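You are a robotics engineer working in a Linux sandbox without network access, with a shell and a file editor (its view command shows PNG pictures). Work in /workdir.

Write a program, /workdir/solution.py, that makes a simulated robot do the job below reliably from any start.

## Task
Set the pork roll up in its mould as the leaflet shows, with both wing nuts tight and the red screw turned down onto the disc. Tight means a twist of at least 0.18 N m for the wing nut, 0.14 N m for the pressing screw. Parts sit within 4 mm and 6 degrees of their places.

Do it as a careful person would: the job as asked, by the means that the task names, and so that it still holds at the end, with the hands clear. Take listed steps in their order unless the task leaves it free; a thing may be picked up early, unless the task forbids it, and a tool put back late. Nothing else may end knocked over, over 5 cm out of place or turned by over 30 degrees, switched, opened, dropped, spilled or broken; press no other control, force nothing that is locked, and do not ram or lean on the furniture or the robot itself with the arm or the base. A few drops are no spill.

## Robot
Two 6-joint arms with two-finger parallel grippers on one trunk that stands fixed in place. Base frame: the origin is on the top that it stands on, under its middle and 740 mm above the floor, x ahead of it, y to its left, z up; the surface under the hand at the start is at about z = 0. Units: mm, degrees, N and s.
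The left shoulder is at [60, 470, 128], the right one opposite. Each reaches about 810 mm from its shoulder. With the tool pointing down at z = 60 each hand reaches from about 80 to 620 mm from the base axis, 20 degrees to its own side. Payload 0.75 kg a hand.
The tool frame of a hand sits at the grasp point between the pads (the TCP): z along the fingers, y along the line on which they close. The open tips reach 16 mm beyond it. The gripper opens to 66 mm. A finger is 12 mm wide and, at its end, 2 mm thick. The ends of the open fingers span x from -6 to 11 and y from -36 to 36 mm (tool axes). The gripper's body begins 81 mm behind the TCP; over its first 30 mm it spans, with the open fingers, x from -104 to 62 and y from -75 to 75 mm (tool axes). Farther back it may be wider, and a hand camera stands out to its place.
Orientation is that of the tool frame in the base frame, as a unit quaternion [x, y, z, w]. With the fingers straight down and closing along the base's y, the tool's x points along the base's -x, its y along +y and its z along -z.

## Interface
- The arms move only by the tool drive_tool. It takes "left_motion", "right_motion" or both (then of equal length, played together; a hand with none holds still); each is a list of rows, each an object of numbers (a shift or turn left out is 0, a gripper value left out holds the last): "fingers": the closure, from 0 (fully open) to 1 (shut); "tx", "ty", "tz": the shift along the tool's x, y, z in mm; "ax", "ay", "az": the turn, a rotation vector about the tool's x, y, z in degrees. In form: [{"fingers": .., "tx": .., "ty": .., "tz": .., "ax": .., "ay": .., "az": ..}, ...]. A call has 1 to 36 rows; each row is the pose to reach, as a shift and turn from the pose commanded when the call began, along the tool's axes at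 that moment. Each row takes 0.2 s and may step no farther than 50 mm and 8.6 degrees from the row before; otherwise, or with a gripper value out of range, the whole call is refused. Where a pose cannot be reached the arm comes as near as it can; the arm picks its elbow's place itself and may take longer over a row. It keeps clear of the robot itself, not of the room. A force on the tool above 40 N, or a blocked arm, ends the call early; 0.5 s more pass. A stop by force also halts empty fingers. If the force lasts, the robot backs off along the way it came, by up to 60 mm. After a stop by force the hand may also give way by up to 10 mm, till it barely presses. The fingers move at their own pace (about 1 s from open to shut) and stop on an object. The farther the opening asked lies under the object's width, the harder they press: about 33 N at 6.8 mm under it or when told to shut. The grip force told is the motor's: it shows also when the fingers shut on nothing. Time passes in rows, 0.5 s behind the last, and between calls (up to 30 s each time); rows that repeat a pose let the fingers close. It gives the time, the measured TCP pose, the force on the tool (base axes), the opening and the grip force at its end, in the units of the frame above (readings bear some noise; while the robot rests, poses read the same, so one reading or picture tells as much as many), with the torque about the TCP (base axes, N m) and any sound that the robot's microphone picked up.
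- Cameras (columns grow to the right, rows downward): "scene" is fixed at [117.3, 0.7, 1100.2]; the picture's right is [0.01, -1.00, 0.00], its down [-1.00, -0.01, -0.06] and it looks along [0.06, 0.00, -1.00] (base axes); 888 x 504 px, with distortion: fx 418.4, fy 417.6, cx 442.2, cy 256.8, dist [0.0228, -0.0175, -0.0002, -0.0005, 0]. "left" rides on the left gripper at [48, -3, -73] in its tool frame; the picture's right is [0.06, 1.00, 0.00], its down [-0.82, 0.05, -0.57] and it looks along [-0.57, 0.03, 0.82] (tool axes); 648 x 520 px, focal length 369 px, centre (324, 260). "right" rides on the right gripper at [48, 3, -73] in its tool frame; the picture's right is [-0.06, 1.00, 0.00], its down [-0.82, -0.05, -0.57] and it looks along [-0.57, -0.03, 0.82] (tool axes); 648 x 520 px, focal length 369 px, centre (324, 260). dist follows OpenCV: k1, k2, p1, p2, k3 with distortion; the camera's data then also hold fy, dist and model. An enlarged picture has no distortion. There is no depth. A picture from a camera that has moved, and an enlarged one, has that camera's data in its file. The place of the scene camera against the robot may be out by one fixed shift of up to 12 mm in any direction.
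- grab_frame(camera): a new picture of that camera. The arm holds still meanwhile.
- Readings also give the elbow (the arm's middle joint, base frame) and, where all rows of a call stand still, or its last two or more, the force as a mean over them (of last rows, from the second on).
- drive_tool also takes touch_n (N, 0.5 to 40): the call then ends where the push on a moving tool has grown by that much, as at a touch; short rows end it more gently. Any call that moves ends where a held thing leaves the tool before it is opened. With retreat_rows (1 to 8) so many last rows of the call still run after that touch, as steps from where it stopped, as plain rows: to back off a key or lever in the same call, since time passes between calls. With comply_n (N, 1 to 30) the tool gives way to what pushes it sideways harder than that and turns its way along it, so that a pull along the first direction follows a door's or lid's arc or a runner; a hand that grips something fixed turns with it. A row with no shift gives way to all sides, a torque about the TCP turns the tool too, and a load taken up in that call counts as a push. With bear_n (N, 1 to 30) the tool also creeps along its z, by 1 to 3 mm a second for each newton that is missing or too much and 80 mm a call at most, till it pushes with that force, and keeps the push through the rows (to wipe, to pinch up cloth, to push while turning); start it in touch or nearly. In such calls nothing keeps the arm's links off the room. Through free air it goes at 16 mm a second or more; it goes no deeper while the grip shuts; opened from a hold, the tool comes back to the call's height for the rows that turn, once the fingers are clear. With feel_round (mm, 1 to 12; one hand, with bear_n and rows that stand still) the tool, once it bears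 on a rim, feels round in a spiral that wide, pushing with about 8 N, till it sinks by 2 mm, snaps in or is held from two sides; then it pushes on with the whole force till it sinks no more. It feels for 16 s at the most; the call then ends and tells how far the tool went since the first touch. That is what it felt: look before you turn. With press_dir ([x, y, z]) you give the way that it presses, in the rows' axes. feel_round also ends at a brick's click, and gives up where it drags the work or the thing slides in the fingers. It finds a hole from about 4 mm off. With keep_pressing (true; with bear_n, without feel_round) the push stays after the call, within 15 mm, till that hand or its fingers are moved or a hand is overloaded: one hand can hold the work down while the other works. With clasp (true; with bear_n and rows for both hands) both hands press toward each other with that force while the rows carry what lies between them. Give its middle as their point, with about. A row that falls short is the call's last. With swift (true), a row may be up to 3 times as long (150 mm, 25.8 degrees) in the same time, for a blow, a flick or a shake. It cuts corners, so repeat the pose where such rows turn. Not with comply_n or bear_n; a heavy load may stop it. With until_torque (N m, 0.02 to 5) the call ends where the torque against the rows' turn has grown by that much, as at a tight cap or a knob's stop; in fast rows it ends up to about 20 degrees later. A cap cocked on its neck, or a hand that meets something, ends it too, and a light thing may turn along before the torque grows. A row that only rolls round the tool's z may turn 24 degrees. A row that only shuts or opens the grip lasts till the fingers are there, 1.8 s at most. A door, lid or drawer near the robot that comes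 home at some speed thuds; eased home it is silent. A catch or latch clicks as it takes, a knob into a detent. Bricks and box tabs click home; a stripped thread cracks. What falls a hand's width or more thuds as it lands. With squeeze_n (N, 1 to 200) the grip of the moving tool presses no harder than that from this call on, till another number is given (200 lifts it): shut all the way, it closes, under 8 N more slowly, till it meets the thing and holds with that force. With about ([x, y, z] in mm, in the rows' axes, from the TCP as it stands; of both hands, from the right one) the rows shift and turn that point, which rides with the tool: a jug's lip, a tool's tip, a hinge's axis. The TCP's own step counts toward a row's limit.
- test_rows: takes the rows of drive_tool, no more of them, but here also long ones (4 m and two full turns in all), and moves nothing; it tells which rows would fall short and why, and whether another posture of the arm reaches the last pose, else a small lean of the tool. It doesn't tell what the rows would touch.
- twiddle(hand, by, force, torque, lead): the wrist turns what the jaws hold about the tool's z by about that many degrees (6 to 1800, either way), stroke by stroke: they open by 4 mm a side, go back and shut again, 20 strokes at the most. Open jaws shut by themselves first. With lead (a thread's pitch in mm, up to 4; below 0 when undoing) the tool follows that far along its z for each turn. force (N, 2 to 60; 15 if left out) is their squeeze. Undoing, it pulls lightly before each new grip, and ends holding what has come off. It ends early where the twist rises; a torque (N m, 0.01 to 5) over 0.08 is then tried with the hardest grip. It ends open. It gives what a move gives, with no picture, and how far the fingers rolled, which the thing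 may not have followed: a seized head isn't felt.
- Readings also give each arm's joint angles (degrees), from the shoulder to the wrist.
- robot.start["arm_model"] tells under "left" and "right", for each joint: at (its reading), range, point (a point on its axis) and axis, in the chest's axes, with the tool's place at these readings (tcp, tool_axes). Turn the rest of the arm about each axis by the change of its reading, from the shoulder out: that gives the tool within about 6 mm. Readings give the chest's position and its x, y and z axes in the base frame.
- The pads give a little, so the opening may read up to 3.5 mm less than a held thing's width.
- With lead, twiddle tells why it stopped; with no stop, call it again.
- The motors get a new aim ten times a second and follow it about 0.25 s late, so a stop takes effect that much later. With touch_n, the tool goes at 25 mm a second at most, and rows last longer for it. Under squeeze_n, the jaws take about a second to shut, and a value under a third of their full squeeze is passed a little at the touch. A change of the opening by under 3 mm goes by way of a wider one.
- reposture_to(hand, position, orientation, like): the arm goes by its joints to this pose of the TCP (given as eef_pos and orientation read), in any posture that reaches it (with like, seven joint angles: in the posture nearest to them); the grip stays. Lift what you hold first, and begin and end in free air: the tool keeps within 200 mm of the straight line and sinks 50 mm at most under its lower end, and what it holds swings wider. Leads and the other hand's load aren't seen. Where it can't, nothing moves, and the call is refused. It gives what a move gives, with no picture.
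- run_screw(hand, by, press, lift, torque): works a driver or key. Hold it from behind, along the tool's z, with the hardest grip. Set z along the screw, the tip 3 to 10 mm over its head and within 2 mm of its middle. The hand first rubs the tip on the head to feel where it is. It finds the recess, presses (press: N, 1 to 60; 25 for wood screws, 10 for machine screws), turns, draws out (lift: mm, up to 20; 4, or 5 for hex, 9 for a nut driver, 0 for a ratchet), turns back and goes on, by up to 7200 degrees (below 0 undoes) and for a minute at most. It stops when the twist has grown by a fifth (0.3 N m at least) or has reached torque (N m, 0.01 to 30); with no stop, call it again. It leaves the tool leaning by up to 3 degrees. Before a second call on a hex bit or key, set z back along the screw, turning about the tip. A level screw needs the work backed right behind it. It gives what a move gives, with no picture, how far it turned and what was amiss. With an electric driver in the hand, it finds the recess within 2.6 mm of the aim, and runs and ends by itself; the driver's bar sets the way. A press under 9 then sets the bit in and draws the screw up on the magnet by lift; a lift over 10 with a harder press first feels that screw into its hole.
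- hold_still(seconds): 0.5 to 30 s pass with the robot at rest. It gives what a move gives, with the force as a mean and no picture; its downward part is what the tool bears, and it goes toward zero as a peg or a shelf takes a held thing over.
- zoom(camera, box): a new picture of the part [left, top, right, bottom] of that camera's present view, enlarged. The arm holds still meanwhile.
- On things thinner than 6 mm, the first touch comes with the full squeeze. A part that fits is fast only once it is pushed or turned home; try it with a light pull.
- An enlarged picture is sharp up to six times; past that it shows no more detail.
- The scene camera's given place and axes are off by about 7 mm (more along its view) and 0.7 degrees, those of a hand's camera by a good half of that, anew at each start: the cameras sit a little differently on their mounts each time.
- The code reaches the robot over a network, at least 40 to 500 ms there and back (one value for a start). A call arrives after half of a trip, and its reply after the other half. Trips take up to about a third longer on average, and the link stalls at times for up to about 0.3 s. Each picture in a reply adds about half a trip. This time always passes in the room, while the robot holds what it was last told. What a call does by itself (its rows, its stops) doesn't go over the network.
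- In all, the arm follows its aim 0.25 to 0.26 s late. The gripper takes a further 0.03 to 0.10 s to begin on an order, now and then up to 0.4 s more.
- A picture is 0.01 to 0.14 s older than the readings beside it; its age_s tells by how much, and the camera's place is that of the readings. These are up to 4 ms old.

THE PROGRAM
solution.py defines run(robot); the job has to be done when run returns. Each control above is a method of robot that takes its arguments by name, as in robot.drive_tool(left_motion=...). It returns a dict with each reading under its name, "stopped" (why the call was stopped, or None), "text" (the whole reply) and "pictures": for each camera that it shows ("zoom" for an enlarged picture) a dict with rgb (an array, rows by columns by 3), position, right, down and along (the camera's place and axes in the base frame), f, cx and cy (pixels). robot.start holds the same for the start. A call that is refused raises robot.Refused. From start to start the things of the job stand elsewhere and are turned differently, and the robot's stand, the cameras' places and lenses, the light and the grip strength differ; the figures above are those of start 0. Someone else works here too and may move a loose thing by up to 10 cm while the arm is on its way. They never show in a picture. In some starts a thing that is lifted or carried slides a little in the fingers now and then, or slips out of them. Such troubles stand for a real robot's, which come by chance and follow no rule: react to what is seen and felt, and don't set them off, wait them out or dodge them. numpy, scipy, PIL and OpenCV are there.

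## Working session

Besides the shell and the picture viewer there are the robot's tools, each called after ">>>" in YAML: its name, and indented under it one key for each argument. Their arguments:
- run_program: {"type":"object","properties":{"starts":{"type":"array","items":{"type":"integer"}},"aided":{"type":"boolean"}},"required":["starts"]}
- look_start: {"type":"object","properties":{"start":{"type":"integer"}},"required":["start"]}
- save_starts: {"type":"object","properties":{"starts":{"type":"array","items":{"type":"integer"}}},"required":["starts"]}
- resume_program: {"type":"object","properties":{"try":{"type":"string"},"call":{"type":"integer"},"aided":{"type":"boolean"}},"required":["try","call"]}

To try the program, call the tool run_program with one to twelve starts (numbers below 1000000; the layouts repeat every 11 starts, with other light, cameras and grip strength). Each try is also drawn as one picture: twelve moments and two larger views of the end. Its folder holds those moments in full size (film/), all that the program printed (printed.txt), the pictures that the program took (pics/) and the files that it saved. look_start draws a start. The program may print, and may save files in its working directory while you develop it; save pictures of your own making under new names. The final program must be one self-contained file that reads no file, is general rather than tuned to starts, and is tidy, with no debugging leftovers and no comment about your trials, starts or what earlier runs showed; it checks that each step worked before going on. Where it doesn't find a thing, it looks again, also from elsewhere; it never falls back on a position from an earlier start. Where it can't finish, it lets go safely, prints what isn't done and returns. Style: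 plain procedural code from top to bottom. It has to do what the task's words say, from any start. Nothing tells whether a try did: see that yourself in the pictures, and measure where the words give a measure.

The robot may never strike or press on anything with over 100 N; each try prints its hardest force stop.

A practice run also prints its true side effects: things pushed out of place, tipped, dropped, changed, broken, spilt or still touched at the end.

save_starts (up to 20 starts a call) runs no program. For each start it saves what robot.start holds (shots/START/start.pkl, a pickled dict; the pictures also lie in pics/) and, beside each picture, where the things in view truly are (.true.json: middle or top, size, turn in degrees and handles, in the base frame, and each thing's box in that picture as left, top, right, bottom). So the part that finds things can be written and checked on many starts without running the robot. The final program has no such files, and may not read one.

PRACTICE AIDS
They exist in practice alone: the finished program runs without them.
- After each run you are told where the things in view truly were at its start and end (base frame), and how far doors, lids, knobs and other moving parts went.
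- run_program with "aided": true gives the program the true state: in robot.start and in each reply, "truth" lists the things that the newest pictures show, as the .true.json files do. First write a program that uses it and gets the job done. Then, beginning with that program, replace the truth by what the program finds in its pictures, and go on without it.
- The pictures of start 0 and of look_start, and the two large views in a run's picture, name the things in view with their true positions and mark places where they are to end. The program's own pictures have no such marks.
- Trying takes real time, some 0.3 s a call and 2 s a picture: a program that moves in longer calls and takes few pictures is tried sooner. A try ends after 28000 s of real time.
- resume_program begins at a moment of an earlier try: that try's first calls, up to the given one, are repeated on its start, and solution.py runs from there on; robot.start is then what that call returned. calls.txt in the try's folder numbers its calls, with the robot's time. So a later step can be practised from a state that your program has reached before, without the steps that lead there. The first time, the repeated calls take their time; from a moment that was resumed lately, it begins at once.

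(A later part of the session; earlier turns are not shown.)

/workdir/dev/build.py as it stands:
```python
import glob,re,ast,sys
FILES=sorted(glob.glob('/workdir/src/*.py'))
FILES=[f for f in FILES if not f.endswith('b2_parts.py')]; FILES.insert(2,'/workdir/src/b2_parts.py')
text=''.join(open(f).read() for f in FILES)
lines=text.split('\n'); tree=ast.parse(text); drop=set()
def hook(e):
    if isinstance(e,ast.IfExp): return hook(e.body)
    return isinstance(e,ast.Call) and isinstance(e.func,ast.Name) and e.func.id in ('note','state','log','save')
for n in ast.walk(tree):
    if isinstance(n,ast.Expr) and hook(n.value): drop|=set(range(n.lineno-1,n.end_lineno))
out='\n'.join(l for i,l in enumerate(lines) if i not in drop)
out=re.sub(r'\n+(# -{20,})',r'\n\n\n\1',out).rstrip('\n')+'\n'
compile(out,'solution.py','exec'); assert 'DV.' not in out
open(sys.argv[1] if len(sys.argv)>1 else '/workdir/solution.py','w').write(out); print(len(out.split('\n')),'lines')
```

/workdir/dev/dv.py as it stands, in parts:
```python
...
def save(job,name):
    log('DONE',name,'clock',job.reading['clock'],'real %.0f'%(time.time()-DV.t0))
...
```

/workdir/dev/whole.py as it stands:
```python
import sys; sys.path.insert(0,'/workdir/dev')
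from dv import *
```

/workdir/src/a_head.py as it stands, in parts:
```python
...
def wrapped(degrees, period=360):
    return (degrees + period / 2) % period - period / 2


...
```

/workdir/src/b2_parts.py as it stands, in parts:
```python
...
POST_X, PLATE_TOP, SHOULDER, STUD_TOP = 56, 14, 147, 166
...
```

>>> run_program:
  starts: [200,201,202,203,204,205,206,207,208,209,210,211]

```text
start 200: the program ran to its end; ended at 1229 s after 658 calls; force stops 0; side effects: none; picture: runs/045_start200/film.png
truly, at the start (base frame, mm): mould tube middle [318.0, 184.0, 55.0], turned -108.0 degrees; wrapped pork roll middle [192.0, 338.0, 50.0], turned -81.0 degrees; pressing disc middle [273.0, 343.0, 13.0], turned -105.0 degrees; mould crossbar middle [179.0, -195.0, 5.0], turned -100.0 degrees; wing nut middle [252.0, -103.0, 12.0], turned -54.0 degrees; wing nut middle [249.0, -283.0, 12.0], turned -89.0 degrees; pressing screw middle [336.0, -233.0, 44.0], turned -94.0 degrees; mould base middle [240.0, 40.0, 83.0], turned -90.0 degrees; screw block middle [336.0, -233.0, 18.0], turned -94.0 degrees; leaflet middle [691.0, 83.0, 133.0], turned -90.0 degrees
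truly, at the end (base frame, mm): mould tube middle [240.0, 39.0, 70.0], turned -139.0 degrees; wrapped pork roll middle [240.0, 37.0, 65.0], turned -112.0 degrees; pressing disc middle [241.0, 38.0, 128.0], turned -151.0 degrees; mould crossbar middle [240.0, 40.0, 152.0], turned -91.0 degrees; wing nut middle [241.0, 96.0, 169.0], turned -97.0 degrees; wing nut middle [239.0, -16.0, 169.0], turned 36.0 degrees; pressing screw middle [240.0, 40.0, 178.0], turned 69.0 degrees; screw block middle [336.0, -234.0, 18.0], turned -94.0 degrees
The pork roll is set up in its mould; both wing nuts and the pressing screw are tight.

start 201: the program ran to its end; ended at 1258 s after 627 calls; force stops 0; side effects: none; picture: runs/045_start201/film.png
truly, at the start (base frame, mm): mould tube middle [131.0, 139.0, 55.0], turned -92.0 degrees; wrapped pork roll middle [191.0, 346.0, 50.0], turned -76.0 degrees; pressing disc middle [329.0, 401.0, 13.0], turned -76.0 degrees; mould crossbar middle [85.0, -59.0, 5.0], turned -96.0 degrees; wing nut middle [153.0, -152.0, 12.0], turned -98.0 degrees; wing nut middle [340.0, -181.0, 12.0], turned -127.0 degrees; pressing screw middle [368.0, -357.0, 44.0], turned -57.0 degrees; mould base middle [240.0, 40.0, 83.0], turned -90.0 degrees; screw block middle [368.0, -357.0, 18.0], turned -57.0 degrees
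truly, at the end (base frame, mm): mould tube middle [241.0, 38.0, 70.0], turned -93.0 degrees; wrapped pork roll middle [240.0, 37.0, 65.0], turned -105.0 degrees; pressing disc middle [242.0, 37.0, 128.0], turned -137.0 degrees; mould crossbar middle [242.0, 38.0, 152.0], turned -91.0 degrees; wing nut middle [242.0, 95.0, 169.0], turned 82.0 degrees; wing nut middle [240.0, -17.0, 169.0], turned 20.0 degrees; pressing screw middle [242.0, 38.0, 178.0], turned -165.0 degrees; screw block middle [367.0, -357.0, 18.0], turned -57.0 degrees
The pork roll is set up in its mould; both wing nuts and the pressing screw are tight.

start 202: the program ran to its end; ended at 1125 s after 611 calls; force stops 0; side effects: none; picture: runs/045_start202/film.png
truly, at the start (base frame, mm): mould tube middle [347.0, 158.0, 55.0], turned -122.0 degrees; wrapped pork roll middle [145.0, 249.0, 50.0], turned -92.0 degrees; pressing disc middle [139.0, 352.0, 13.0], turned -75.0 degrees; mould crossbar middle [131.0, -204.0, 5.0], turned -70.0 degrees; wing nut middle [340.0, -206.0, 12.0], turned -81.0 degrees; wing nut middle [200.0, -354.0, 12.0], turned -83.0 degrees; pressing screw middle [314.0, -455.0, 44.0], turned -117.0 degrees; mould base middle [240.0, -60.0, 83.0], turned -90.0 degrees; screw block middle [314.0, -455.0, 18.0], turned -117.0 degrees; leaflet middle [698.0, -20.0, 133.0], turned -85.0 degrees
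truly, at the end (base frame, mm): mould tube middle [244.0, -64.0, 70.0], turned -140.0 degrees; wrapped pork roll middle [245.0, -65.0, 65.0], turned -81.0 degrees; pressing disc middle [244.0, -64.0, 128.0], turned 11.0 degrees; mould crossbar middle [244.0, -62.0, 152.0], turned -93.0 degrees; wing nut middle [246.0, -7.0, 169.0], turned 40.0 degrees; wing nut middle [240.0, -119.0, 169.0], turned 24.0 degrees; pressing screw middle [244.0, -62.0, 178.0], turned 53.0 degrees; screw block middle [313.0, -455.0, 18.0], turned -117.0 degrees
The pork roll is set up in its mould; both wing nuts and the pressing screw are tight.

start 203: the program ran to its end; ended at 1349 s after 688 calls; force stops 0; side effects: none; picture: runs/045_start203/film.png
truly, at the start (base frame, mm): mould tube middle [312.0, 210.0, 55.0], turned -71.0 degrees; wrapped pork roll middle [100.0, 301.0, 50.0], turned -77.0 degrees; pressing disc middle [322.0, 395.0, 13.0], turned -72.0 degrees; mould crossbar middle [162.0, -197.0, 5.0], turned -116.0 degrees; wing nut middle [330.0, -152.0, 12.0], turned -109.0 degrees; wing nut middle [365.0, -239.0, 12.0], turned -106.0 degrees; pressing screw middle [262.0, -351.0, 44.0], turned -93.0 degrees; mould base middle [240.0, 40.0, 83.0], turned -90.0 degrees; screw block middle [262.0, -351.0, 18.0], turned -93.0 degrees; leaflet middle [676.0, -62.0, 133.0], turned -99.0 degrees
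truly, at the end (base frame, mm): mould tube middle [243.0, 39.0, 70.0], turned -102.0 degrees; wrapped pork roll middle [243.0, 38.0, 65.0], turned 25.0 degrees; pressing disc middle [244.0, 39.0, 128.0], turned -134.0 degrees; mould crossbar middle [244.0, 40.0, 152.0], turned -91.0 degrees; wing nut middle [245.0, 95.0, 169.0], turned 63.0 degrees; wing nut middle [242.0, -17.0, 169.0], turned 38.0 degrees; pressing screw middle [244.0, 40.0, 178.0], turned 11.0 degrees; screw block middle [262.0, -352.0, 18.0], turned -94.0 degrees
The pork roll is set up in its mould; both wing nuts and the pressing screw are tight.

start 204: the program ran to its end; ended at 1124 s after 607 calls; force stops 0; side effects: none; picture: runs/045_start204/film.png
truly, at the start (base frame, mm): mould tube middle [144.0, 241.0, 55.0], turned -126.0 degrees; wrapped pork roll middle [323.0, 215.0, 50.0], turned -94.0 degrees; pressing disc middle [223.0, 373.0, 13.0], turned -86.0 degrees; mould crossbar middle [197.0, -195.0, 5.0], turned -93.0 degrees; wing nut middle [145.0, -97.0, 12.0], turned -68.0 degrees; wing nut middle [288.0, -164.0, 12.0], turned -104.0 degrees; pressing screw middle [263.0, -372.0, 44.0], turned -130.0 degrees; mould base middle [240.0, 40.0, 83.0], turned -90.0 degrees; leaflet middle [671.0, 141.0, 133.0], turned -87.0 degrees; screw block middle [263.0, -372.0, 18.0], turned -130.0 degrees
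truly, at the end (base frame, mm): mould tube middle [241.0, 39.0, 70.0], turned -126.0 degrees; wrapped pork roll middle [243.0, 39.0, 65.0], turned -124.0 degrees; pressing disc middle [241.0, 39.0, 128.0], turned -132.0 degrees; mould crossbar middle [241.0, 39.0, 152.0], turned -91.0 degrees; wing nut middle [242.0, 96.0, 169.0], turned 85.0 degrees; wing nut middle [239.0, -16.0, 169.0], turned 22.0 degrees; pressing screw middle [241.0, 39.0, 178.0], turned -36.0 degrees; screw block middle [262.0, -373.0, 18.0], turned -130.0 degrees
The pork roll is set up in its mould; both wing nuts and the pressing screw are tight.

start 205: the program ran to its end; ended at 1205 s after 656 calls; force stops 0; side effects: none; picture: runs/045_start205/film.png
truly, at the start (base frame, mm): mould tube middle [183.0, 245.0, 55.0], turned -86.0 degrees; wrapped pork roll middle [135.0, 340.0, 50.0], turned -125.0 degrees; pressing disc middle [330.0, 458.0, 13.0], turned -72.0 degrees; mould crossbar middle [117.0, -96.0, 5.0], turned -82.0 degrees; wing nut middle [348.0, -40.0, 12.0], turned -98.0 degrees; wing nut middle [294.0, -255.0, 12.0], turned -79.0 degrees; pressing screw middle [167.0, -222.0, 44.0], turned -90.0 degrees; mould base middle [240.0, 40.0, 83.0], turned -90.0 degrees; screw block middle [167.0, -222.0, 18.0], turned -90.0 degrees; leaflet middle [688.0, -14.0, 133.0], turned -89.0 degrees
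truly, at the end (base frame, mm): mould tube middle [241.0, 42.0, 70.0], turned -86.0 degrees; wrapped pork roll middle [242.0, 42.0, 65.0], turned 158.0 degrees; pressing disc middle [241.0, 41.0, 128.0], turned -133.0 degrees; mould crossbar middle [241.0, 41.0, 152.0], turned -89.0 degrees; wing nut middle [240.0, 97.0, 169.0], turned 81.0 degrees; wing nut middle [241.0, -15.0, 169.0], turned 30.0 degrees; pressing screw middle [241.0, 41.0, 178.0], turned 145.0 degrees; screw block middle [167.0, -223.0, 18.0], turned -90.0 degrees
The pork roll is set up in its mould; both wing nuts and the pressing screw are tight.

start 206: the program ran to its end; ended at 1142 s after 649 calls; force stops 0; side effects: none; picture: runs/045_start206/film.png
truly, at the start (base frame, mm): mould tube middle [347.0, 191.0, 55.0], turned -100.0 degrees; wrapped pork roll middle [155.0, 209.0, 50.0], turned -103.0 degrees; pressing disc middle [183.0, 352.0, 13.0], turned -52.0 degrees; mould crossbar middle [129.0, -119.0, 5.0], turned -113.0 degrees; wing nut middle [317.0, -93.0, 12.0], turned -81.0 degrees; wing nut middle [299.0, -223.0, 12.0], turned -68.0 degrees; pressing screw middle [134.0, -259.0, 44.0], turned -62.0 degrees; mould base middle [240.0, 40.0, 83.0], turned -90.0 degrees; leaflet middle [679.0, 108.0, 133.0], turned -81.0 degrees; screw block middle [134.0, -259.0, 18.0], turned -62.0 degrees
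truly, at the end (base frame, mm): mould tube middle [242.0, 39.0, 70.0], turned -131.0 degrees; wrapped pork roll middle [242.0, 38.0, 65.0], turned -105.0 degrees; pressing disc middle [243.0, 39.0, 128.0], turned -53.0 degrees; mould crossbar middle [242.0, 40.0, 152.0], turned -92.0 degrees; wing nut middle [243.0, 95.0, 169.0], turned -122.0 degrees; wing nut middle [240.0, -17.0, 169.0], turned 28.0 degrees; pressing screw middle [242.0, 40.0, 178.0], turned 144.0 degrees; screw block middle [134.0, -259.0, 18.0], turned -62.0 degrees
The pork roll is set up in its mould; both wing nuts and the pressing screw are tight.

start 207: the program ran to its end; ended at 1149 s after 676 calls; force stops 0; side effects: none; picture: runs/045_start207/film.png
truly, at the start (base frame, mm): mould tube middle [214.0, 201.0, 55.0], turned -116.0 degrees; wrapped pork roll middle [95.0, 298.0, 50.0], turned -125.0 degrees; pressing disc middle [219.0, 327.0, 13.0], turned -90.0 degrees; mould crossbar middle [164.0, -129.0, 5.0], turned -57.0 degrees; wing nut middle [313.0, -129.0, 12.0], turned -94.0 degrees; wing nut middle [345.0, -225.0, 12.0], turned -64.0 degrees; pressing screw middle [247.0, -320.0, 44.0], turned -103.0 degrees; mould base middle [240.0, 40.0, 83.0], turned -90.0 degrees; screw block middle [247.0, -320.0, 18.0], turned -103.0 degrees; leaflet middle [668.0, 85.0, 133.0], turned -84.0 degrees
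truly, at the end (base frame, mm): mould tube middle [241.0, 40.0, 70.0], turned -131.0 degrees; wrapped pork roll middle [241.0, 40.0, 65.0], turned -169.0 degrees; pressing disc middle [242.0, 40.0, 128.0], turned -119.0 degrees; mould crossbar middle [241.0, 41.0, 152.0], turned -90.0 degrees; wing nut middle [241.0, 96.0, 169.0], turned 61.0 degrees; wing nut middle [240.0, -16.0, 169.0], turned 35.0 degrees; pressing screw middle [241.0, 41.0, 178.0], turned 146.0 degrees; screw block middle [246.0, -321.0, 18.0], turned -103.0 degrees
The pork roll is set up in its mould; both wing nuts and the pressing screw are tight.

start 208: the program ran to its end; ended at 1267 s after 652 calls; force stops 0; side effects: none; picture: runs/045_start208/film.png
truly, at the start (base frame, mm): mould tube middle [235.0, 260.0, 55.0], turned -88.0 degrees; wrapped pork roll middle [120.0, 316.0, 50.0], turned -75.0 degrees; pressing disc middle [311.0, 422.0, 13.0], turned -99.0 degrees; mould crossbar middle [157.0, -157.0, 5.0], turned -61.0 degrees; wing nut middle [358.0, -136.0, 12.0], turned -76.0 degrees; wing nut middle [269.0, -161.0, 12.0], turned -77.0 degrees; pressing screw middle [178.0, -370.0, 44.0], turned -63.0 degrees; mould base middle [240.0, 40.0, 83.0], turned -90.0 degrees; screw block middle [178.0, -370.0, 18.0], turned -63.0 degrees; leaflet middle [707.0, 24.0, 133.0], turned -89.0 degrees
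truly, at the end (base frame, mm): mould tube middle [241.0, 40.0, 70.0], turned -102.0 degrees; wrapped pork roll middle [242.0, 40.0, 65.0], turned 134.0 degrees; pressing disc middle [240.0, 39.0, 128.0], turned -144.0 degrees; mould crossbar middle [241.0, 40.0, 152.0], turned -90.0 degrees; wing nut middle [240.0, 96.0, 169.0], turned 79.0 degrees; wing nut middle [240.0, -16.0, 169.0], turned 40.0 degrees; pressing screw middle [241.0, 40.0, 178.0], turned 145.0 degrees; screw block middle [178.0, -371.0, 18.0], turned -63.0 degrees
The pork roll is set up in its mould; both wing nuts and the pressing screw are tight.

start 209: the program ran to its end; ended at 1343 s after 669 calls; force stops 0; side effects: none; picture: runs/045_start209/film.png
truly, at the start (base frame, mm): mould tube middle [361.0, 149.0, 55.0], turned -126.0 degrees; wrapped pork roll middle [143.0, 337.0, 50.0], turned -74.0 degrees; pressing disc middle [248.0, 297.0, 13.0], turned -60.0 degrees; mould crossbar middle [333.0, -76.0, 5.0], turned -85.0 degrees; wing nut middle [251.0, -142.0, 12.0], turned -112.0 degrees; wing nut middle [162.0, -237.0, 12.0], turned -79.0 degrees; pressing screw middle [193.0, -375.0, 44.0], turned -128.0 degrees; mould base middle [240.0, 40.0, 83.0], turned -90.0 degrees; screw block middle [193.0, -375.0, 18.0], turned -128.0 degrees; leaflet middle [706.0, -51.0, 133.0], turned -91.0 degrees
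truly, at the end (base frame, mm): mould tube middle [241.0, 42.0, 70.0], turned -139.0 degrees; wrapped pork roll middle [242.0, 41.0, 65.0], turned 34.0 degrees; pressing disc middle [240.0, 42.0, 128.0], turned -87.0 degrees; mould crossbar middle [240.0, 42.0, 152.0], turned -88.0 degrees; wing nut middle [239.0, 98.0, 169.0], turned -145.0 degrees; wing nut middle [242.0, -14.0, 169.0], turned 28.0 degrees; pressing screw middle [240.0, 42.0, 178.0], turned 132.0 degrees; screw block middle [193.0, -375.0, 18.0], turned -128.0 degrees
The pork roll is set up in its mould; both wing nuts and the pressing screw are tight.

start 210: the program ran to its end; ended at 1234 s after 711 calls; force stops 0; side effects: none; picture: runs/045_start210/film.png
truly, at the start (base frame, mm): mould tube middle [127.0, 236.0, 55.0], turned -84.0 degrees; wrapped pork roll middle [349.0, 295.0, 50.0], turned -63.0 degrees; pressing disc middle [217.0, 463.0, 13.0], turned -72.0 degrees; mould crossbar middle [91.0, -161.0, 5.0], turned -64.0 degrees; wing nut middle [243.0, -140.0, 12.0], turned -104.0 degrees; wing nut middle [215.0, -222.0, 12.0], turned -91.0 degrees; pressing screw middle [366.0, -249.0, 44.0], turned -112.0 degrees; mould base middle [240.0, 40.0, 83.0], turned -90.0 degrees; screw block middle [366.0, -249.0, 18.0], turned -112.0 degrees; leaflet middle [711.0, 171.0, 133.0], turned -91.0 degrees
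truly, at the end (base frame, mm): mould tube middle [242.0, 38.0, 70.0], turned -69.0 degrees; wrapped pork roll middle [243.0, 39.0, 65.0], turned -93.0 degrees; pressing disc middle [243.0, 38.0, 128.0], turned 152.0 degrees; mould crossbar middle [240.0, 39.0, 152.0], turned -91.0 degrees; wing nut middle [242.0, 95.0, 169.0], turned -108.0 degrees; wing nut middle [240.0, -17.0, 169.0], turned 19.0 degrees; pressing screw middle [240.0, 39.0, 178.0], turned -52.0 degrees; screw block middle [365.0, -249.0, 18.0], turned -112.0 degrees; peppercorn tin middle [755.0, 590.0, 43.0], turned -112.0 degrees
The pork roll is set up in its mould; both wing nuts and the pressing screw are tight.

start 211: the program ran to its end; ended at 1212 s after 671 calls; force stops 0; side effects: none; picture: runs/045_start211/film.png
truly, at the start (base frame, mm): mould tube middle [318.0, 184.0, 55.0], turned -108.0 degrees; wrapped pork roll middle [192.0, 338.0, 50.0], turned -81.0 degrees; pressing disc middle [273.0, 343.0, 13.0], turned -105.0 degrees; mould crossbar middle [179.0, -195.0, 5.0], turned -100.0 degrees; wing nut middle [252.0, -103.0, 12.0], turned -54.0 degrees; wing nut middle [249.0, -283.0, 12.0], turned -89.0 degrees; pressing screw middle [336.0, -233.0, 44.0], turned -94.0 degrees; mould base middle [240.0, 40.0, 83.0], turned -90.0 degrees; screw block middle [336.0, -233.0, 18.0], turned -94.0 degrees; leaflet middle [691.0, 83.0, 133.0], turned -90.0 degrees
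truly, at the end (base frame, mm): mould tube middle [243.0, 43.0, 70.0], turned -136.0 degrees; wrapped pork roll middle [243.0, 41.0, 65.0], turned -110.0 degrees; pressing disc middle [244.0, 42.0, 128.0], turned -134.0 degrees; mould crossbar middle [244.0, 43.0, 152.0], turned -88.0 degrees; wing nut middle [241.0, 99.0, 169.0], turned -103.0 degrees; wing nut middle [245.0, -13.0, 169.0], turned 24.0 degrees; pressing screw middle [244.0, 43.0, 178.0], turned 132.0 degrees; screw block middle [335.0, -234.0, 18.0], turned -94.0 degrees
The pork roll is set up in its mould; both wing nuts and the pressing screw are tight.
```

View /workdir/runs/045_start211/film.png

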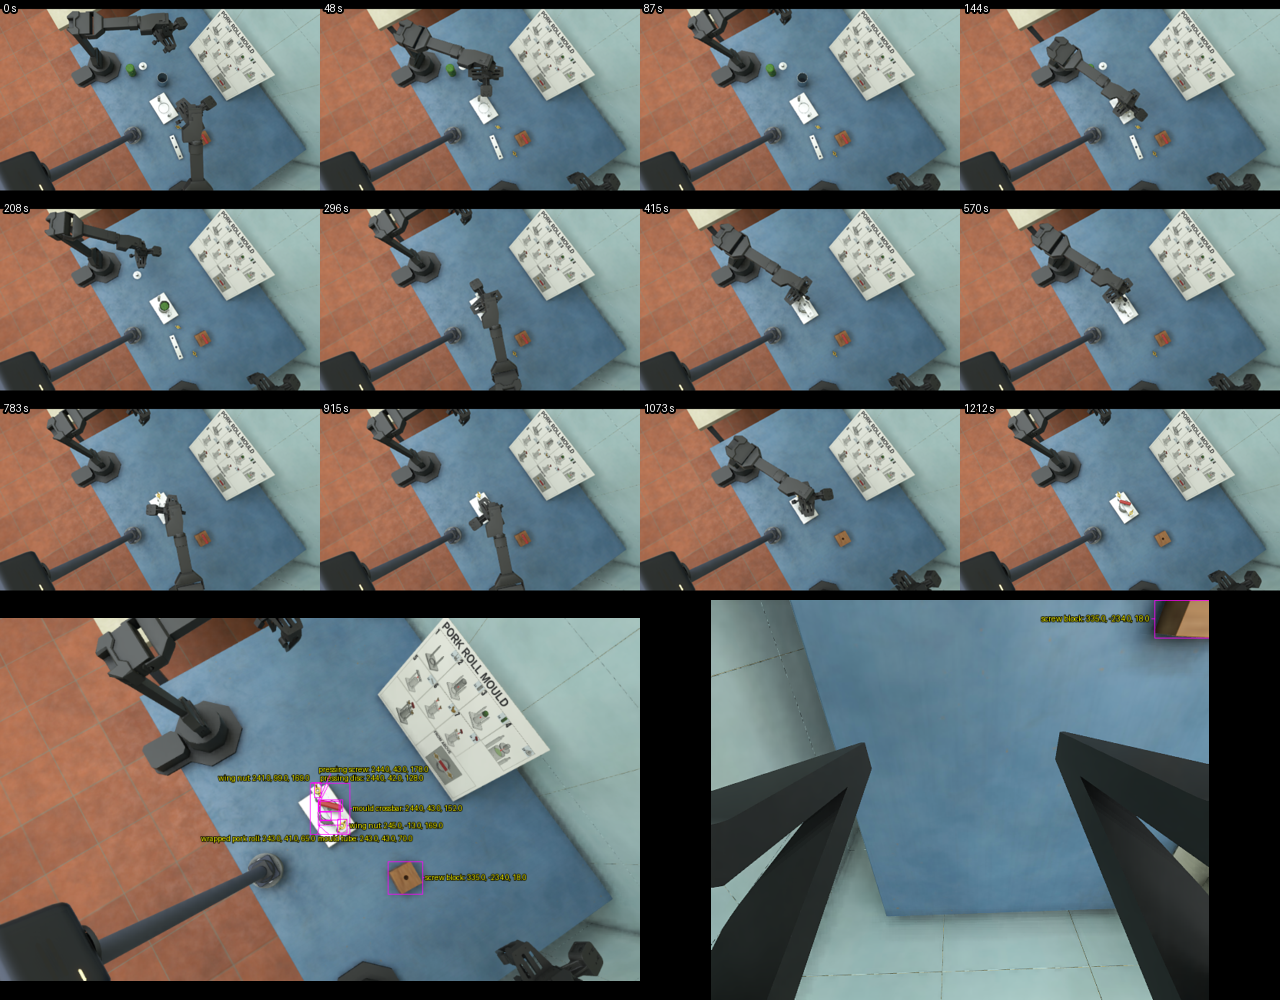

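```bash
cd /workdir; ls runs/045_start211 runs/045_start211/film; cat runs/045_start*/printed.txt | sort | uniq -c; cat dev/creep.py
```

```text
runs/045_start211:
calls.txt
film
film.png
pics
printed.txt
solution.py

runs/045_start211/film:
00_0s.png
01_48s.png
02_87s.png
03_144s.png
04_208s.png
05_296s.png
06_415s.png
07_570s.png
08_783s.png
09_915s.png
10_1073s.png
11_1212s.png
     12 The pork roll is set up in its mould; both wing nuts and the pressing screw are tight.
import sys,re,numpy as np
np.set_printoptions(precision=1,suppress=True)
for d in sys.argv[1:]:
    print('==',d); acc=np.zeros(3); out=[]; tag=''
    for l in open(d+'/log.txt'):
        m=re.search(r'mould moved \[([^\]]*)\] (\S+)',l)
        if m: v=[float(x) for x in m[1].split()]; acc+=(v[0],v[1],float(m[2]))
        if 'DONE' in l: out.append(str(acc)); acc=np.zeros(3)
    print(' '.join(out))
```

```bash
cd /workdir; ls v | head -50; ls pics | head; grep -n "wrapped\|PLATE_TOP" src/*.py dev/whole.py dev/dv.py; tail -30 runs/045_start211/calls.txt | cut -c1-200
```

```text
a.png
a2.png
b.png
crossbar.png
nut.png
roll.png
screw.png
t31_disc.txt
t31_nut.txt
t31_screw.txt
t31_tube.txt
tube.png
src/a_head.py:60:def wrapped(degrees, period=360):
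src/b2_parts.py:2:POST_X, PLATE_TOP, SHOULDER, STUD_TOP = 56, 14, 147, 166
dev/dv.py:7:NAMES={'mould base':'base','mould tube':'tube','wrapped pork roll':'roll','pressing disc':'disc','mould crossbar':'crossbar','wing nut':'nut','pressing screw':'screw','screw block':'block'}
642 1159.2 s drive_tool
643 1160.5 s drive_tool
644 1161.8 s drive_tool
645 1162.9 s drive_tool
646 1164.8 s drive_tool
647 1171.8 s drive_tool
648 1173.5 s drive_tool
649 1175.8 s drive_tool
650 1175.9 s grab_frame
651 1177.3 s drive_tool
652 1178.6 s drive_tool
653 1180.0 s drive_tool
654 1181.9 s drive_tool
655 1183.2 s drive_tool
656 1185.3 s hold_still
657 1186.5 s hold_still
658 1187.7 s hold_still
659 1188.8 s hold_still
660 1190.0 s hold_still
661 1191.2 s hold_still
662 1193.7 s drive_tool
663 1198.3 s drive_tool
664 1199.6 s drive_tool
665 1199.8 s grab_frame
666 1201.2 s drive_tool
667 1203.2 s drive_tool
668 1203.4 s grab_frame
669 1207.1 s drive_tool
670 1208.6 s drive_tool
671 1212.0 s drive_tool
```

```bash
cd /workdir; python3 - <<'E'
import re
p='src/a_head.py'; t=open(p).read()
a='def wrapped(degrees, period=360):\n    return (degrees + period / 2) % period - period / 2\n\n\n'
assert a in t; open(p,'w').write(t.replace(a,''))
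p='src/b2_parts.py'; t=open(p).read()
a='POST_X, PLATE_TOP, SHOULDER, STUD_TOP = 56, 14, 147, 166'
assert a in t; open(p,'w').write(t.replace(a,'POST_X, SHOULDER, STUD_TOP = 56, 147, 166'))
E
grep -n "wrapped\|PLATE_TOP" src/*.py; find . -iname "*leaf*" | head; ls runs | head -20; python3 -c "
from PIL import Image
im=Image.open('runs/045_start211/film/11_1212s.png'); print(im.size)"; ls runs/001*/pics runs/002*/pics | head -40
```

```text
002_start0
003_start0
004_start0
005_start0
006_start0
006_start4
006_start6
007_start0
008_start0
008_start4
008_start6
009_start1
010_start1
011_start4
012_start0
013_start0
014_start0
014_start1
014_start13
015_start0
(640, 400)
runs/002_start0/pics:
000_left.json
000_left.png
000_right.json
000_right.png
000_scene.json
000_scene.png
001_zoom.json
001_zoom.png
002_zoom.json
002_zoom.png
003_zoom.json
003_zoom.png
004_zoom.json
004_zoom.png
005_zoom.json
005_zoom.pngls: cannot access 'runs/001*/pics': No such file or directory
```

```bash
cd /workdir; ls runs/002_start0/pics; python3 - <<'E'
from PIL import Image
import glob
fs=sorted(glob.glob('runs/002_start0/pics/*zoom.png'))
ims=[Image.open(f).convert('RGB') for f in fs]
print([i.size for i in ims])
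W=Image.new('RGB',(444*3,252*((len(ims)+2)//3)))
for k,i in enumerate(ims): W.paste(i.resize((444,252)),(444*(k%3),252*(k//3)))
W.save('v/zs.png')
E
```

```text
000_left.json
000_left.png
000_right.json
000_right.png
000_scene.json
000_scene.png
001_zoom.json
001_zoom.png
002_zoom.json
002_zoom.png
003_zoom.json
003_zoom.png
004_zoom.json
004_zoom.png
005_zoom.json
005_zoom.png
[(888, 505), (888, 505), (888, 505), (648, 520), (648, 520)]
```

View /workdir/v/zs.png

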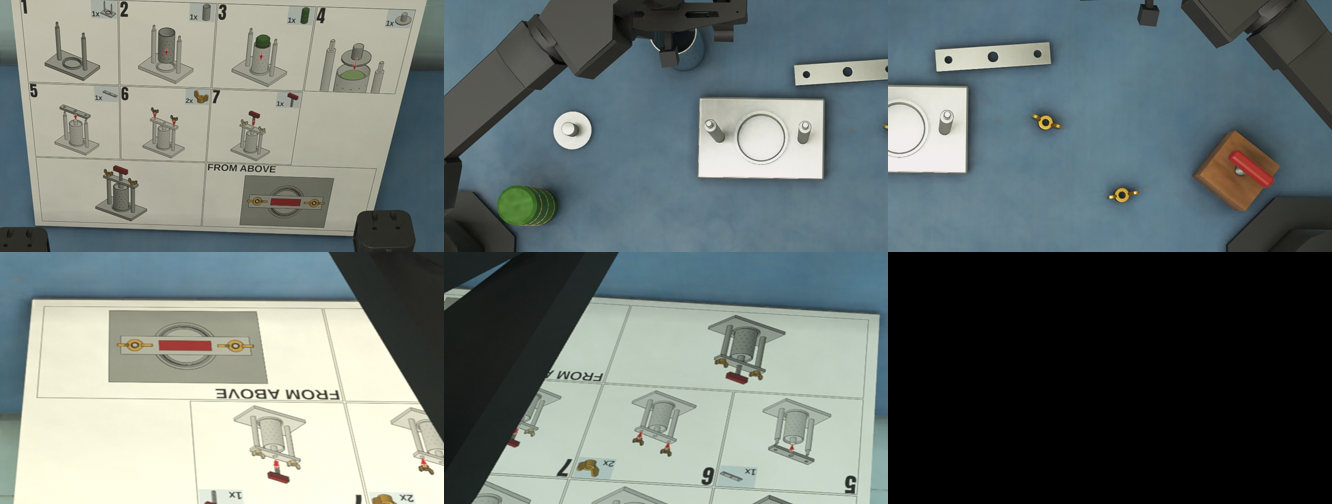

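```bash
cd /workdir; cp solution.py old/solution_045.py; python3 dev/build.py; diff old/solution_045.py solution.py
```

```text
1705 lines
60,63d59
< def wrapped(degrees, period=360):
<     return (degrees + period / 2) % period - period / 2
< 
< 
128c124
< POST_X, PLATE_TOP, SHOULDER, STUD_TOP = 56, 14, 147, 166
---
> POST_X, SHOULDER, STUD_TOP = 56, 147, 166
```

>>> run_program:
  starts: [1301,2402,3513,4624,5735,6846,7957,9068,10179,11290,12401,13512]

```text
start 1301: the program ran to its end; ended at 1333 s after 722 calls; force stops 0; side effects: none; picture: runs/046_start1301/film.png
truly, at the start (base frame, mm): mould tube middle [131.0, 139.0, 55.0], turned -92.0 degrees; wrapped pork roll middle [191.0, 346.0, 50.0], turned -76.0 degrees; pressing disc middle [329.0, 401.0, 13.0], turned -76.0 degrees; mould crossbar middle [85.0, -59.0, 5.0], turned -96.0 degrees; wing nut middle [153.0, -152.0, 12.0], turned -98.0 degrees; wing nut middle [340.0, -181.0, 12.0], turned -127.0 degrees; pressing screw middle [368.0, -357.0, 44.0], turned -57.0 degrees; mould base middle [240.0, 40.0, 83.0], turned -90.0 degrees; screw block middle [368.0, -357.0, 18.0], turned -57.0 degrees; leaflet middle [712.0, -52.0, 133.0], turned -89.0 degrees
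truly, at the end (base frame, mm): mould tube middle [240.0, 38.0, 70.0], turned -94.0 degrees; pressing disc middle [241.0, 37.0, 128.0], turned -137.0 degrees; mould crossbar middle [240.0, 39.0, 152.0], turned -91.0 degrees; wing nut middle [241.0, 95.0, 169.0], turned -112.0 degrees; wing nut middle [240.0, -17.0, 169.0], turned 21.0 degrees; pressing screw middle [240.0, 39.0, 178.0], turned -50.0 degrees; screw block middle [367.0, -357.0, 18.0], turned -57.0 degrees
Trouble: the left hand was stopped on its way: stopped in row 9 (left hand): the held thing left the tool; the commanded pose is now the measured one.
The pork roll is set up in its mould; both wing nuts and the pressing screw are tight.

start 2402: the program ran to its end; ended at 1070 s after 657 calls; force stops 0; side effects: none; picture: runs/046_start2402/film.png
truly, at the start (base frame, mm): mould tube middle [348.0, 158.0, 55.0], turned -122.0 degrees; wrapped pork roll middle [145.0, 249.0, 50.0], turned -92.0 degrees; pressing disc middle [139.0, 352.0, 13.0], turned -75.0 degrees; mould crossbar middle [131.0, -204.0, 5.0], turned -70.0 degrees; wing nut middle [339.0, -206.0, 12.0], turned -81.0 degrees; wing nut middle [200.0, -354.0, 12.0], turned -83.0 degrees; pressing screw middle [314.0, -455.0, 44.0], turned -117.0 degrees; mould base middle [240.0, -60.0, 83.0], turned -90.0 degrees; screw block middle [314.0, -455.0, 18.0], turned -117.0 degrees; leaflet middle [698.0, -21.0, 133.0], turned -85.0 degrees
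truly, at the end (base frame, mm): mould tube middle [240.0, -63.0, 70.0], turned -141.0 degrees; wrapped pork roll middle [239.0, -65.0, 65.0], turned -79.0 degrees; pressing disc middle [240.0, -62.0, 128.0], turned 45.0 degrees; mould crossbar middle [240.0, -62.0, 152.0], turned -93.0 degrees; wing nut middle [243.0, -6.0, 169.0], turned 25.0 degrees; wing nut middle [237.0, -118.0, 169.0], turned 38.0 degrees; pressing screw middle [240.0, -62.0, 178.0], turned 52.0 degrees; screw block middle [313.0, -455.0, 18.0], turned -117.0 degrees; peppercorn tin middle [755.0, 490.0, 43.0], turned -112.0 degrees
The pork roll is set up in its mould; both wing nuts and the pressing screw are tight.

start 3513: the program ran to its end; ended at 1285 s after 728 calls; force stops 0; side effects: none; picture: runs/046_start3513/film.png
truly, at the start (base frame, mm): mould tube middle [348.0, 158.0, 55.0], turned -122.0 degrees; wrapped pork roll middle [145.0, 249.0, 50.0], turned -92.0 degrees; pressing disc middle [139.0, 352.0, 13.0], turned -75.0 degrees; mould crossbar middle [131.0, -204.0, 5.0], turned -70.0 degrees; wing nut middle [339.0, -206.0, 12.0], turned -81.0 degrees; wing nut middle [200.0, -354.0, 12.0], turned -83.0 degrees; pressing screw middle [314.0, -455.0, 44.0], turned -117.0 degrees; mould base middle [240.0, -60.0, 83.0], turned -90.0 degrees; screw block middle [314.0, -455.0, 18.0], turned -117.0 degrees; leaflet middle [698.0, -21.0, 133.0], turned -85.0 degrees
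truly, at the end (base frame, mm): mould tube middle [240.0, -63.0, 70.0], turned -140.0 degrees; wrapped pork roll middle [239.0, -65.0, 65.0], turned -86.0 degrees; pressing disc middle [241.0, -63.0, 128.0], turned 83.0 degrees; mould crossbar middle [240.0, -62.0, 152.0], turned 88.0 degrees; wing nut middle [242.0, -7.0, 169.0], turned 16.0 degrees; wing nut middle [238.0, -119.0, 169.0], turned 16.0 degrees; pressing screw middle [240.0, -62.0, 178.0], turned 54.0 degrees; screw block middle [313.0, -455.0, 18.0], turned -117.0 degrees; peppercorn tin middle [755.0, 490.0, 43.0], turned -112.0 degrees
Trouble: the left hand was stopped on its way: stopped in row 9 (left hand): the held thing left the tool; the commanded pose is now the measured one.
Trouble: the left hand was stopped: the arm fell short.
Trouble: the right hand was stopped on its way: stopped in row 9 (right hand): the held thing left the tool; the commanded pose is now the measured one.
The pork roll is set up in its mould; both wing nuts and the pressing screw are tight.

start 4624: the program ran to its end; ended at 1599 s after 736 calls; force stops 0; side effects: none; picture: runs/046_start4624/film.png
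truly, at the start (base frame, mm): mould tube middle [348.0, 158.0, 55.0], turned -122.0 degrees; wrapped pork roll middle [145.0, 249.0, 50.0], turned -92.0 degrees; pressing disc middle [139.0, 352.0, 13.0], turned -75.0 degrees; mould crossbar middle [131.0, -204.0, 5.0], turned -70.0 degrees; wing nut middle [339.0, -206.0, 12.0], turned -81.0 degrees; wing nut middle [200.0, -354.0, 12.0], turned -83.0 degrees; pressing screw middle [314.0, -455.0, 44.0], turned -117.0 degrees; mould base middle [240.0, -60.0, 83.0], turned -90.0 degrees; screw block middle [314.0, -455.0, 18.0], turned -117.0 degrees; leaflet middle [698.0, -21.0, 133.0], turned -85.0 degrees
truly, at the end (base frame, mm): mould tube middle [237.0, -60.0, 70.0], turned -141.0 degrees; pressing disc middle [237.0, -60.0, 128.0], turned 101.0 degrees; mould crossbar middle [238.0, -59.0, 152.0], turned -93.0 degrees; wing nut middle [241.0, -4.0, 169.0], turned 27.0 degrees; wing nut middle [235.0, -116.0, 169.0], turned 39.0 degrees; pressing screw middle [238.0, -59.0, 178.0], turned 37.0 degrees; screw block middle [312.0, -455.0, 18.0], turned -117.0 degrees; peppercorn tin middle [755.0, 490.0, 43.0], turned -112.0 degrees
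Trouble: the left hand was stopped: the arm fell short.
The pork roll is set up in its mould; both wing nuts and the pressing screw are tight.

start 5735: the program ran to its end; ended at 1225 s after 606 calls; force stops 0; side effects: none; picture: runs/046_start5735/film.png
truly, at the start (base frame, mm): mould tube middle [348.0, 158.0, 55.0], turned -122.0 degrees; wrapped pork roll middle [145.0, 249.0, 50.0], turned -92.0 degrees; pressing disc middle [139.0, 352.0, 13.0], turned -75.0 degrees; mould crossbar middle [131.0, -204.0, 5.0], turned -70.0 degrees; wing nut middle [339.0, -206.0, 12.0], turned -81.0 degrees; wing nut middle [200.0, -354.0, 12.0], turned -83.0 degrees; pressing screw middle [314.0, -455.0, 44.0], turned -117.0 degrees; mould base middle [240.0, -60.0, 83.0], turned -90.0 degrees; screw block middle [314.0, -455.0, 18.0], turned -117.0 degrees; leaflet middle [698.0, -21.0, 133.0], turned -85.0 degrees
truly, at the end (base frame, mm): mould tube middle [241.0, -63.0, 70.0], turned -137.0 degrees; wrapped pork roll middle [242.0, -64.0, 65.0], turned -65.0 degrees; pressing disc middle [242.0, -63.0, 128.0], turned 91.0 degrees; mould crossbar middle [242.0, -61.0, 152.0], turned -91.0 degrees; wing nut middle [242.0, -5.0, 169.0], turned 16.0 degrees; wing nut middle [240.0, -117.0, 169.0], turned 18.0 degrees; pressing screw middle [242.0, -61.0, 178.0], turned 54.0 degrees; screw block middle [313.0, -455.0, 18.0], turned -117.0 degrees
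The pork roll is set up in its mould; both wing nuts and the pressing screw are tight.

start 6846: the program ran to its end; ended at 1417 s after 806 calls; force stops 0; side effects: none; picture: runs/046_start6846/film.png
truly, at the start (base frame, mm): mould tube middle [348.0, 158.0, 55.0], turned -122.0 degrees; wrapped pork roll middle [145.0, 249.0, 50.0], turned -92.0 degrees; pressing disc middle [139.0, 352.0, 13.0], turned -75.0 degrees; mould crossbar middle [131.0, -204.0, 5.0], turned -70.0 degrees; wing nut middle [339.0, -206.0, 12.0], turned -81.0 degrees; wing nut middle [200.0, -354.0, 12.0], turned -83.0 degrees; pressing screw middle [314.0, -455.0, 44.0], turned -117.0 degrees; mould base middle [240.0, -60.0, 83.0], turned -90.0 degrees; screw block middle [314.0, -455.0, 18.0], turned -117.0 degrees; leaflet middle [698.0, -21.0, 133.0], turned -85.0 degrees
truly, at the end (base frame, mm): mould tube middle [241.0, -61.0, 70.0], turned -139.0 degrees; wrapped pork roll middle [242.0, -61.0, 65.0], turned -63.0 degrees; pressing disc middle [241.0, -61.0, 128.0], turned 136.0 degrees; mould crossbar middle [240.0, -60.0, 152.0], turned -90.0 degrees; wing nut middle [240.0, -4.0, 169.0], turned 14.0 degrees; wing nut middle [240.0, -116.0, 169.0], turned 21.0 degrees; pressing screw middle [240.0, -60.0, 178.0], turned 56.0 degrees; screw block middle [313.0, -455.0, 18.0], turned -117.0 degrees; peppercorn tin middle [755.0, 490.0, 43.0], turned -112.0 degrees
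Trouble: the base was moved while the arms took their bearings.
Trouble: the base was moved while the arms took their bearings.
Trouble: the left hand was stopped on its way: stopped in row 16 (left hand): the held thing left the tool; the commanded pose is now the measured one.
The pork roll is set up in its mould; both wing nuts and the pressing screw are tight.

start 7957: the program ran to its end; ended at 1028 s after 599 calls; force stops 0; side effects: none; picture: runs/046_start7957/film.png
truly, at the start (base frame, mm): mould tube middle [348.0, 158.0, 55.0], turned -122.0 degrees; wrapped pork roll middle [145.0, 249.0, 50.0], turned -92.0 degrees; pressing disc middle [139.0, 352.0, 13.0], turned -75.0 degrees; mould crossbar middle [131.0, -204.0, 5.0], turned -70.0 degrees; wing nut middle [339.0, -206.0, 12.0], turned -81.0 degrees; wing nut middle [200.0, -354.0, 12.0], turned -83.0 degrees; pressing screw middle [314.0, -455.0, 44.0], turned -117.0 degrees; mould base middle [240.0, -60.0, 83.0], turned -90.0 degrees; screw block middle [314.0, -455.0, 18.0], turned -117.0 degrees; leaflet middle [698.0, -21.0, 133.0], turned -85.0 degrees
truly, at the end (base frame, mm): mould tube middle [247.0, -68.0, 70.0], turned -144.0 degrees; wrapped pork roll middle [248.0, -70.0, 65.0], turned -70.0 degrees; pressing disc middle [248.0, -67.0, 128.0], turned 38.0 degrees; mould crossbar middle [247.0, -67.0, 152.0], turned -97.0 degrees; wing nut middle [253.0, -11.0, 169.0], turned 15.0 degrees; wing nut middle [240.0, -123.0, 169.0], turned 13.0 degrees; pressing screw middle [247.0, -67.0, 178.0], turned 34.0 degrees; screw block middle [313.0, -455.0, 18.0], turned -117.0 degrees
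The pork roll is set up in its mould; both wing nuts and the pressing screw are tight.

start 9068: the program ran to its end; ended at 1037 s after 619 calls; force stops 0; side effects: none; picture: runs/046_start9068/film.png
truly, at the start (base frame, mm): mould tube middle [348.0, 158.0, 55.0], turned -122.0 degrees; wrapped pork roll middle [145.0, 249.0, 50.0], turned -92.0 degrees; pressing disc middle [139.0, 352.0, 13.0], turned -75.0 degrees; mould crossbar middle [131.0, -204.0, 5.0], turned -70.0 degrees; wing nut middle [339.0, -206.0, 12.0], turned -81.0 degrees; wing nut middle [200.0, -354.0, 12.0], turned -83.0 degrees; pressing screw middle [314.0, -455.0, 44.0], turned -117.0 degrees; mould base middle [240.0, -60.0, 83.0], turned -90.0 degrees; screw block middle [314.0, -455.0, 18.0], turned -117.0 degrees
truly, at the end (base frame, mm): mould tube middle [239.0, -62.0, 70.0], turned -140.0 degrees; wrapped pork roll middle [238.0, -62.0, 65.0], turned -80.0 degrees; pressing disc middle [240.0, -63.0, 128.0], turned 73.0 degrees; mould crossbar middle [239.0, -63.0, 152.0], turned -92.0 degrees; wing nut middle [241.0, -7.0, 169.0], turned 5.0 degrees; wing nut middle [237.0, -119.0, 169.0], turned 20.0 degrees; pressing screw middle [239.0, -63.0, 178.0], turned 54.0 degrees; screw block middle [313.0, -455.0, 18.0], turned -117.0 degrees; peppercorn tin middle [755.0, 490.0, 43.0], turned -112.0 degrees
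The pork roll is set up in its mould; both wing nuts and the pressing screw are tight.

start 10179: the program ran to its end; ended at 975 s after 463 calls; force stops 0; side effects: none; picture: runs/046_start10179/film.png
truly, at the start (base frame, mm): mould tube middle [348.0, 158.0, 55.0], turned -122.0 degrees; wrapped pork roll middle [145.0, 249.0, 50.0], turned -92.0 degrees; pressing disc middle [139.0, 352.0, 13.0], turned -75.0 degrees; mould crossbar middle [131.0, -204.0, 5.0], turned -70.0 degrees; wing nut middle [339.0, -206.0, 12.0], turned -81.0 degrees; wing nut middle [200.0, -354.0, 12.0], turned -83.0 degrees; pressing screw middle [314.0, -455.0, 44.0], turned -117.0 degrees; mould base middle [240.0, -60.0, 83.0], turned -90.0 degrees; screw block middle [314.0, -455.0, 18.0], turned -117.0 degrees; leaflet middle [698.0, -21.0, 133.0], turned -85.0 degrees
truly, at the end (base frame, mm): mould tube middle [240.0, -61.0, 70.0], turned -120.0 degrees; wrapped pork roll middle [239.0, -61.0, 65.0], turned -62.0 degrees; pressing disc middle [139.0, 352.0, 13.0], turned -75.0 degrees; mould crossbar middle [131.0, -204.0, 5.0], turned -70.0 degrees; wing nut middle [339.0, -206.0, 12.0], turned -81.0 degrees; wing nut middle [200.0, -354.0, 12.0], turned -83.0 degrees; pressing screw middle [314.0, -455.0, 44.0], turned -117.0 degrees; screw block middle [314.0, -455.0, 18.0], turned -117.0 degrees; peppercorn tin middle [755.0, 490.0, 43.0], turned -112.0 degrees
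Trouble: the left hand was stopped on its way: stopped in row 9 (left hand): the held thing left the tool; the commanded pose is now the measured one.
Trouble: the roll is not to be seen in its place.
Trouble: the roll is not to be seen in its place.
Trouble: the roll is not to be seen in its place.
Trouble: the roll is not to be seen in its place.
Trouble: the roll is not to be seen in its place.
Not done: the roll is not in its place, the disc is not in its place, the crossbar is not in its place, the nut is not tight in its place, the nut is not tight in its place, the screw is not tight in its place.

start 11290: the program ran to its end; ended at 1188 s after 648 calls; force stops 0; side effects: none; picture: runs/046_start11290/film.png
truly, at the start (base frame, mm): mould tube middle [348.0, 158.0, 55.0], turned -122.0 degrees; wrapped pork roll middle [145.0, 249.0, 50.0], turned -92.0 degrees; pressing disc middle [139.0, 352.0, 13.0], turned -75.0 degrees; mould crossbar middle [131.0, -204.0, 5.0], turned -70.0 degrees; wing nut middle [339.0, -206.0, 12.0], turned -81.0 degrees; wing nut middle [200.0, -354.0, 12.0], turned -83.0 degrees; pressing screw middle [314.0, -455.0, 44.0], turned -117.0 degrees; mould base middle [240.0, -60.0, 83.0], turned -90.0 degrees; screw block middle [314.0, -455.0, 18.0], turned -117.0 degrees; leaflet middle [698.0, -21.0, 133.0], turned -85.0 degrees
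truly, at the end (base frame, mm): mould tube middle [241.0, -61.0, 70.0], turned -138.0 degrees; wrapped pork roll middle [240.0, -62.0, 65.0], turned 43.0 degrees; pressing disc middle [241.0, -62.0, 128.0], turned 131.0 degrees; mould crossbar middle [240.0, -60.0, 152.0], turned -90.0 degrees; wing nut middle [240.0, -5.0, 169.0], turned 20.0 degrees; wing nut middle [240.0, -117.0, 169.0], turned 23.0 degrees; pressing screw middle [240.0, -60.0, 178.0], turned 39.0 degrees; screw block middle [314.0, -455.0, 18.0], turned -117.0 degrees
Trouble: the left hand was stopped: the arm fell short.
Trouble: the left hand was stopped on its way: stopped in row 11 (left hand): the held thing left the tool; the commanded pose is now the measured one.
The pork roll is set up in its mould; both wing nuts and the pressing screw are tight.

start 12401: the program ran to its end; ended at 1233 s after 654 calls; force stops 0; side effects: none; picture: runs/046_start12401/film.png
truly, at the start (base frame, mm): mould tube middle [347.0, 158.0, 55.0], turned -122.0 degrees; wrapped pork roll middle [145.0, 249.0, 50.0], turned -92.0 degrees; pressing disc middle [139.0, 352.0, 13.0], turned -75.0 degrees; mould crossbar middle [131.0, -204.0, 5.0], turned -70.0 degrees; wing nut middle [340.0, -206.0, 12.0], turned -81.0 degrees; wing nut middle [200.0, -354.0, 12.0], turned -83.0 degrees; pressing screw middle [314.0, -455.0, 44.0], turned -117.0 degrees; mould base middle [240.0, -60.0, 83.0], turned -90.0 degrees; screw block middle [314.0, -455.0, 18.0], turned -117.0 degrees; leaflet middle [698.0, -20.0, 133.0], turned -85.0 degrees
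truly, at the end (base frame, mm): mould tube middle [244.0, -64.0, 70.0], turned -120.0 degrees; wrapped pork roll middle [245.0, -65.0, 65.0], turned -80.0 degrees; pressing disc middle [244.0, -65.0, 128.0], turned 72.0 degrees; mould crossbar middle [243.0, -63.0, 152.0], turned -93.0 degrees; wing nut middle [246.0, -7.0, 169.0], turned 17.0 degrees; wing nut middle [239.0, -119.0, 169.0], turned 38.0 degrees; pressing screw middle [243.0, -63.0, 178.0], turned 54.0 degrees; screw block middle [312.0, -455.0, 18.0], turned -117.0 degrees; peppercorn tin middle [755.0, 490.0, 43.0], turned -112.0 degrees
Trouble: the left hand was stopped on its way: stopped in row 1 (left hand): the held thing left the tool; the commanded pose is now the measured one.
Trouble: the left hand was stopped: the arm fell short.
The pork roll is set up in its mould; both wing nuts and the pressing screw are tight.

start 13512: the program ran to its end; ended at 1106 s after 638 calls; force stops 0; side effects: none; picture: runs/046_start13512/film.png
truly, at the start (base frame, mm): mould tube middle [348.0, 158.0, 55.0], turned -122.0 degrees; wrapped pork roll middle [145.0, 249.0, 50.0], turned -92.0 degrees; pressing disc middle [139.0, 352.0, 13.0], turned -75.0 degrees; mould crossbar middle [131.0, -204.0, 5.0], turned -70.0 degrees; wing nut middle [339.0, -206.0, 12.0], turned -81.0 degrees; wing nut middle [200.0, -354.0, 12.0], turned -83.0 degrees; pressing screw middle [314.0, -455.0, 44.0], turned -117.0 degrees; mould base middle [240.0, -60.0, 83.0], turned -90.0 degrees; screw block middle [314.0, -455.0, 18.0], turned -117.0 degrees; leaflet middle [698.0, -21.0, 133.0], turned -85.0 degrees
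truly, at the end (base frame, mm): mould tube middle [240.0, -63.0, 70.0], turned -139.0 degrees; wrapped pork roll middle [240.0, -64.0, 65.0], turned -78.0 degrees; pressing disc middle [239.0, -64.0, 128.0], turned 57.0 degrees; mould crossbar middle [239.0, -63.0, 152.0], turned -92.0 degrees; wing nut middle [241.0, -6.0, 169.0], turned 14.0 degrees; wing nut middle [238.0, -118.0, 169.0], turned 15.0 degrees; pressing screw middle [239.0, -63.0, 178.0], turned 52.0 degrees; screw block middle [312.0, -455.0, 18.0], turned -117.0 degrees; peppercorn tin middle [755.0, 490.0, 43.0], turned -112.0 degrees
The pork roll is set up in its mould; both wing nuts and the pressing screw are tight.
```

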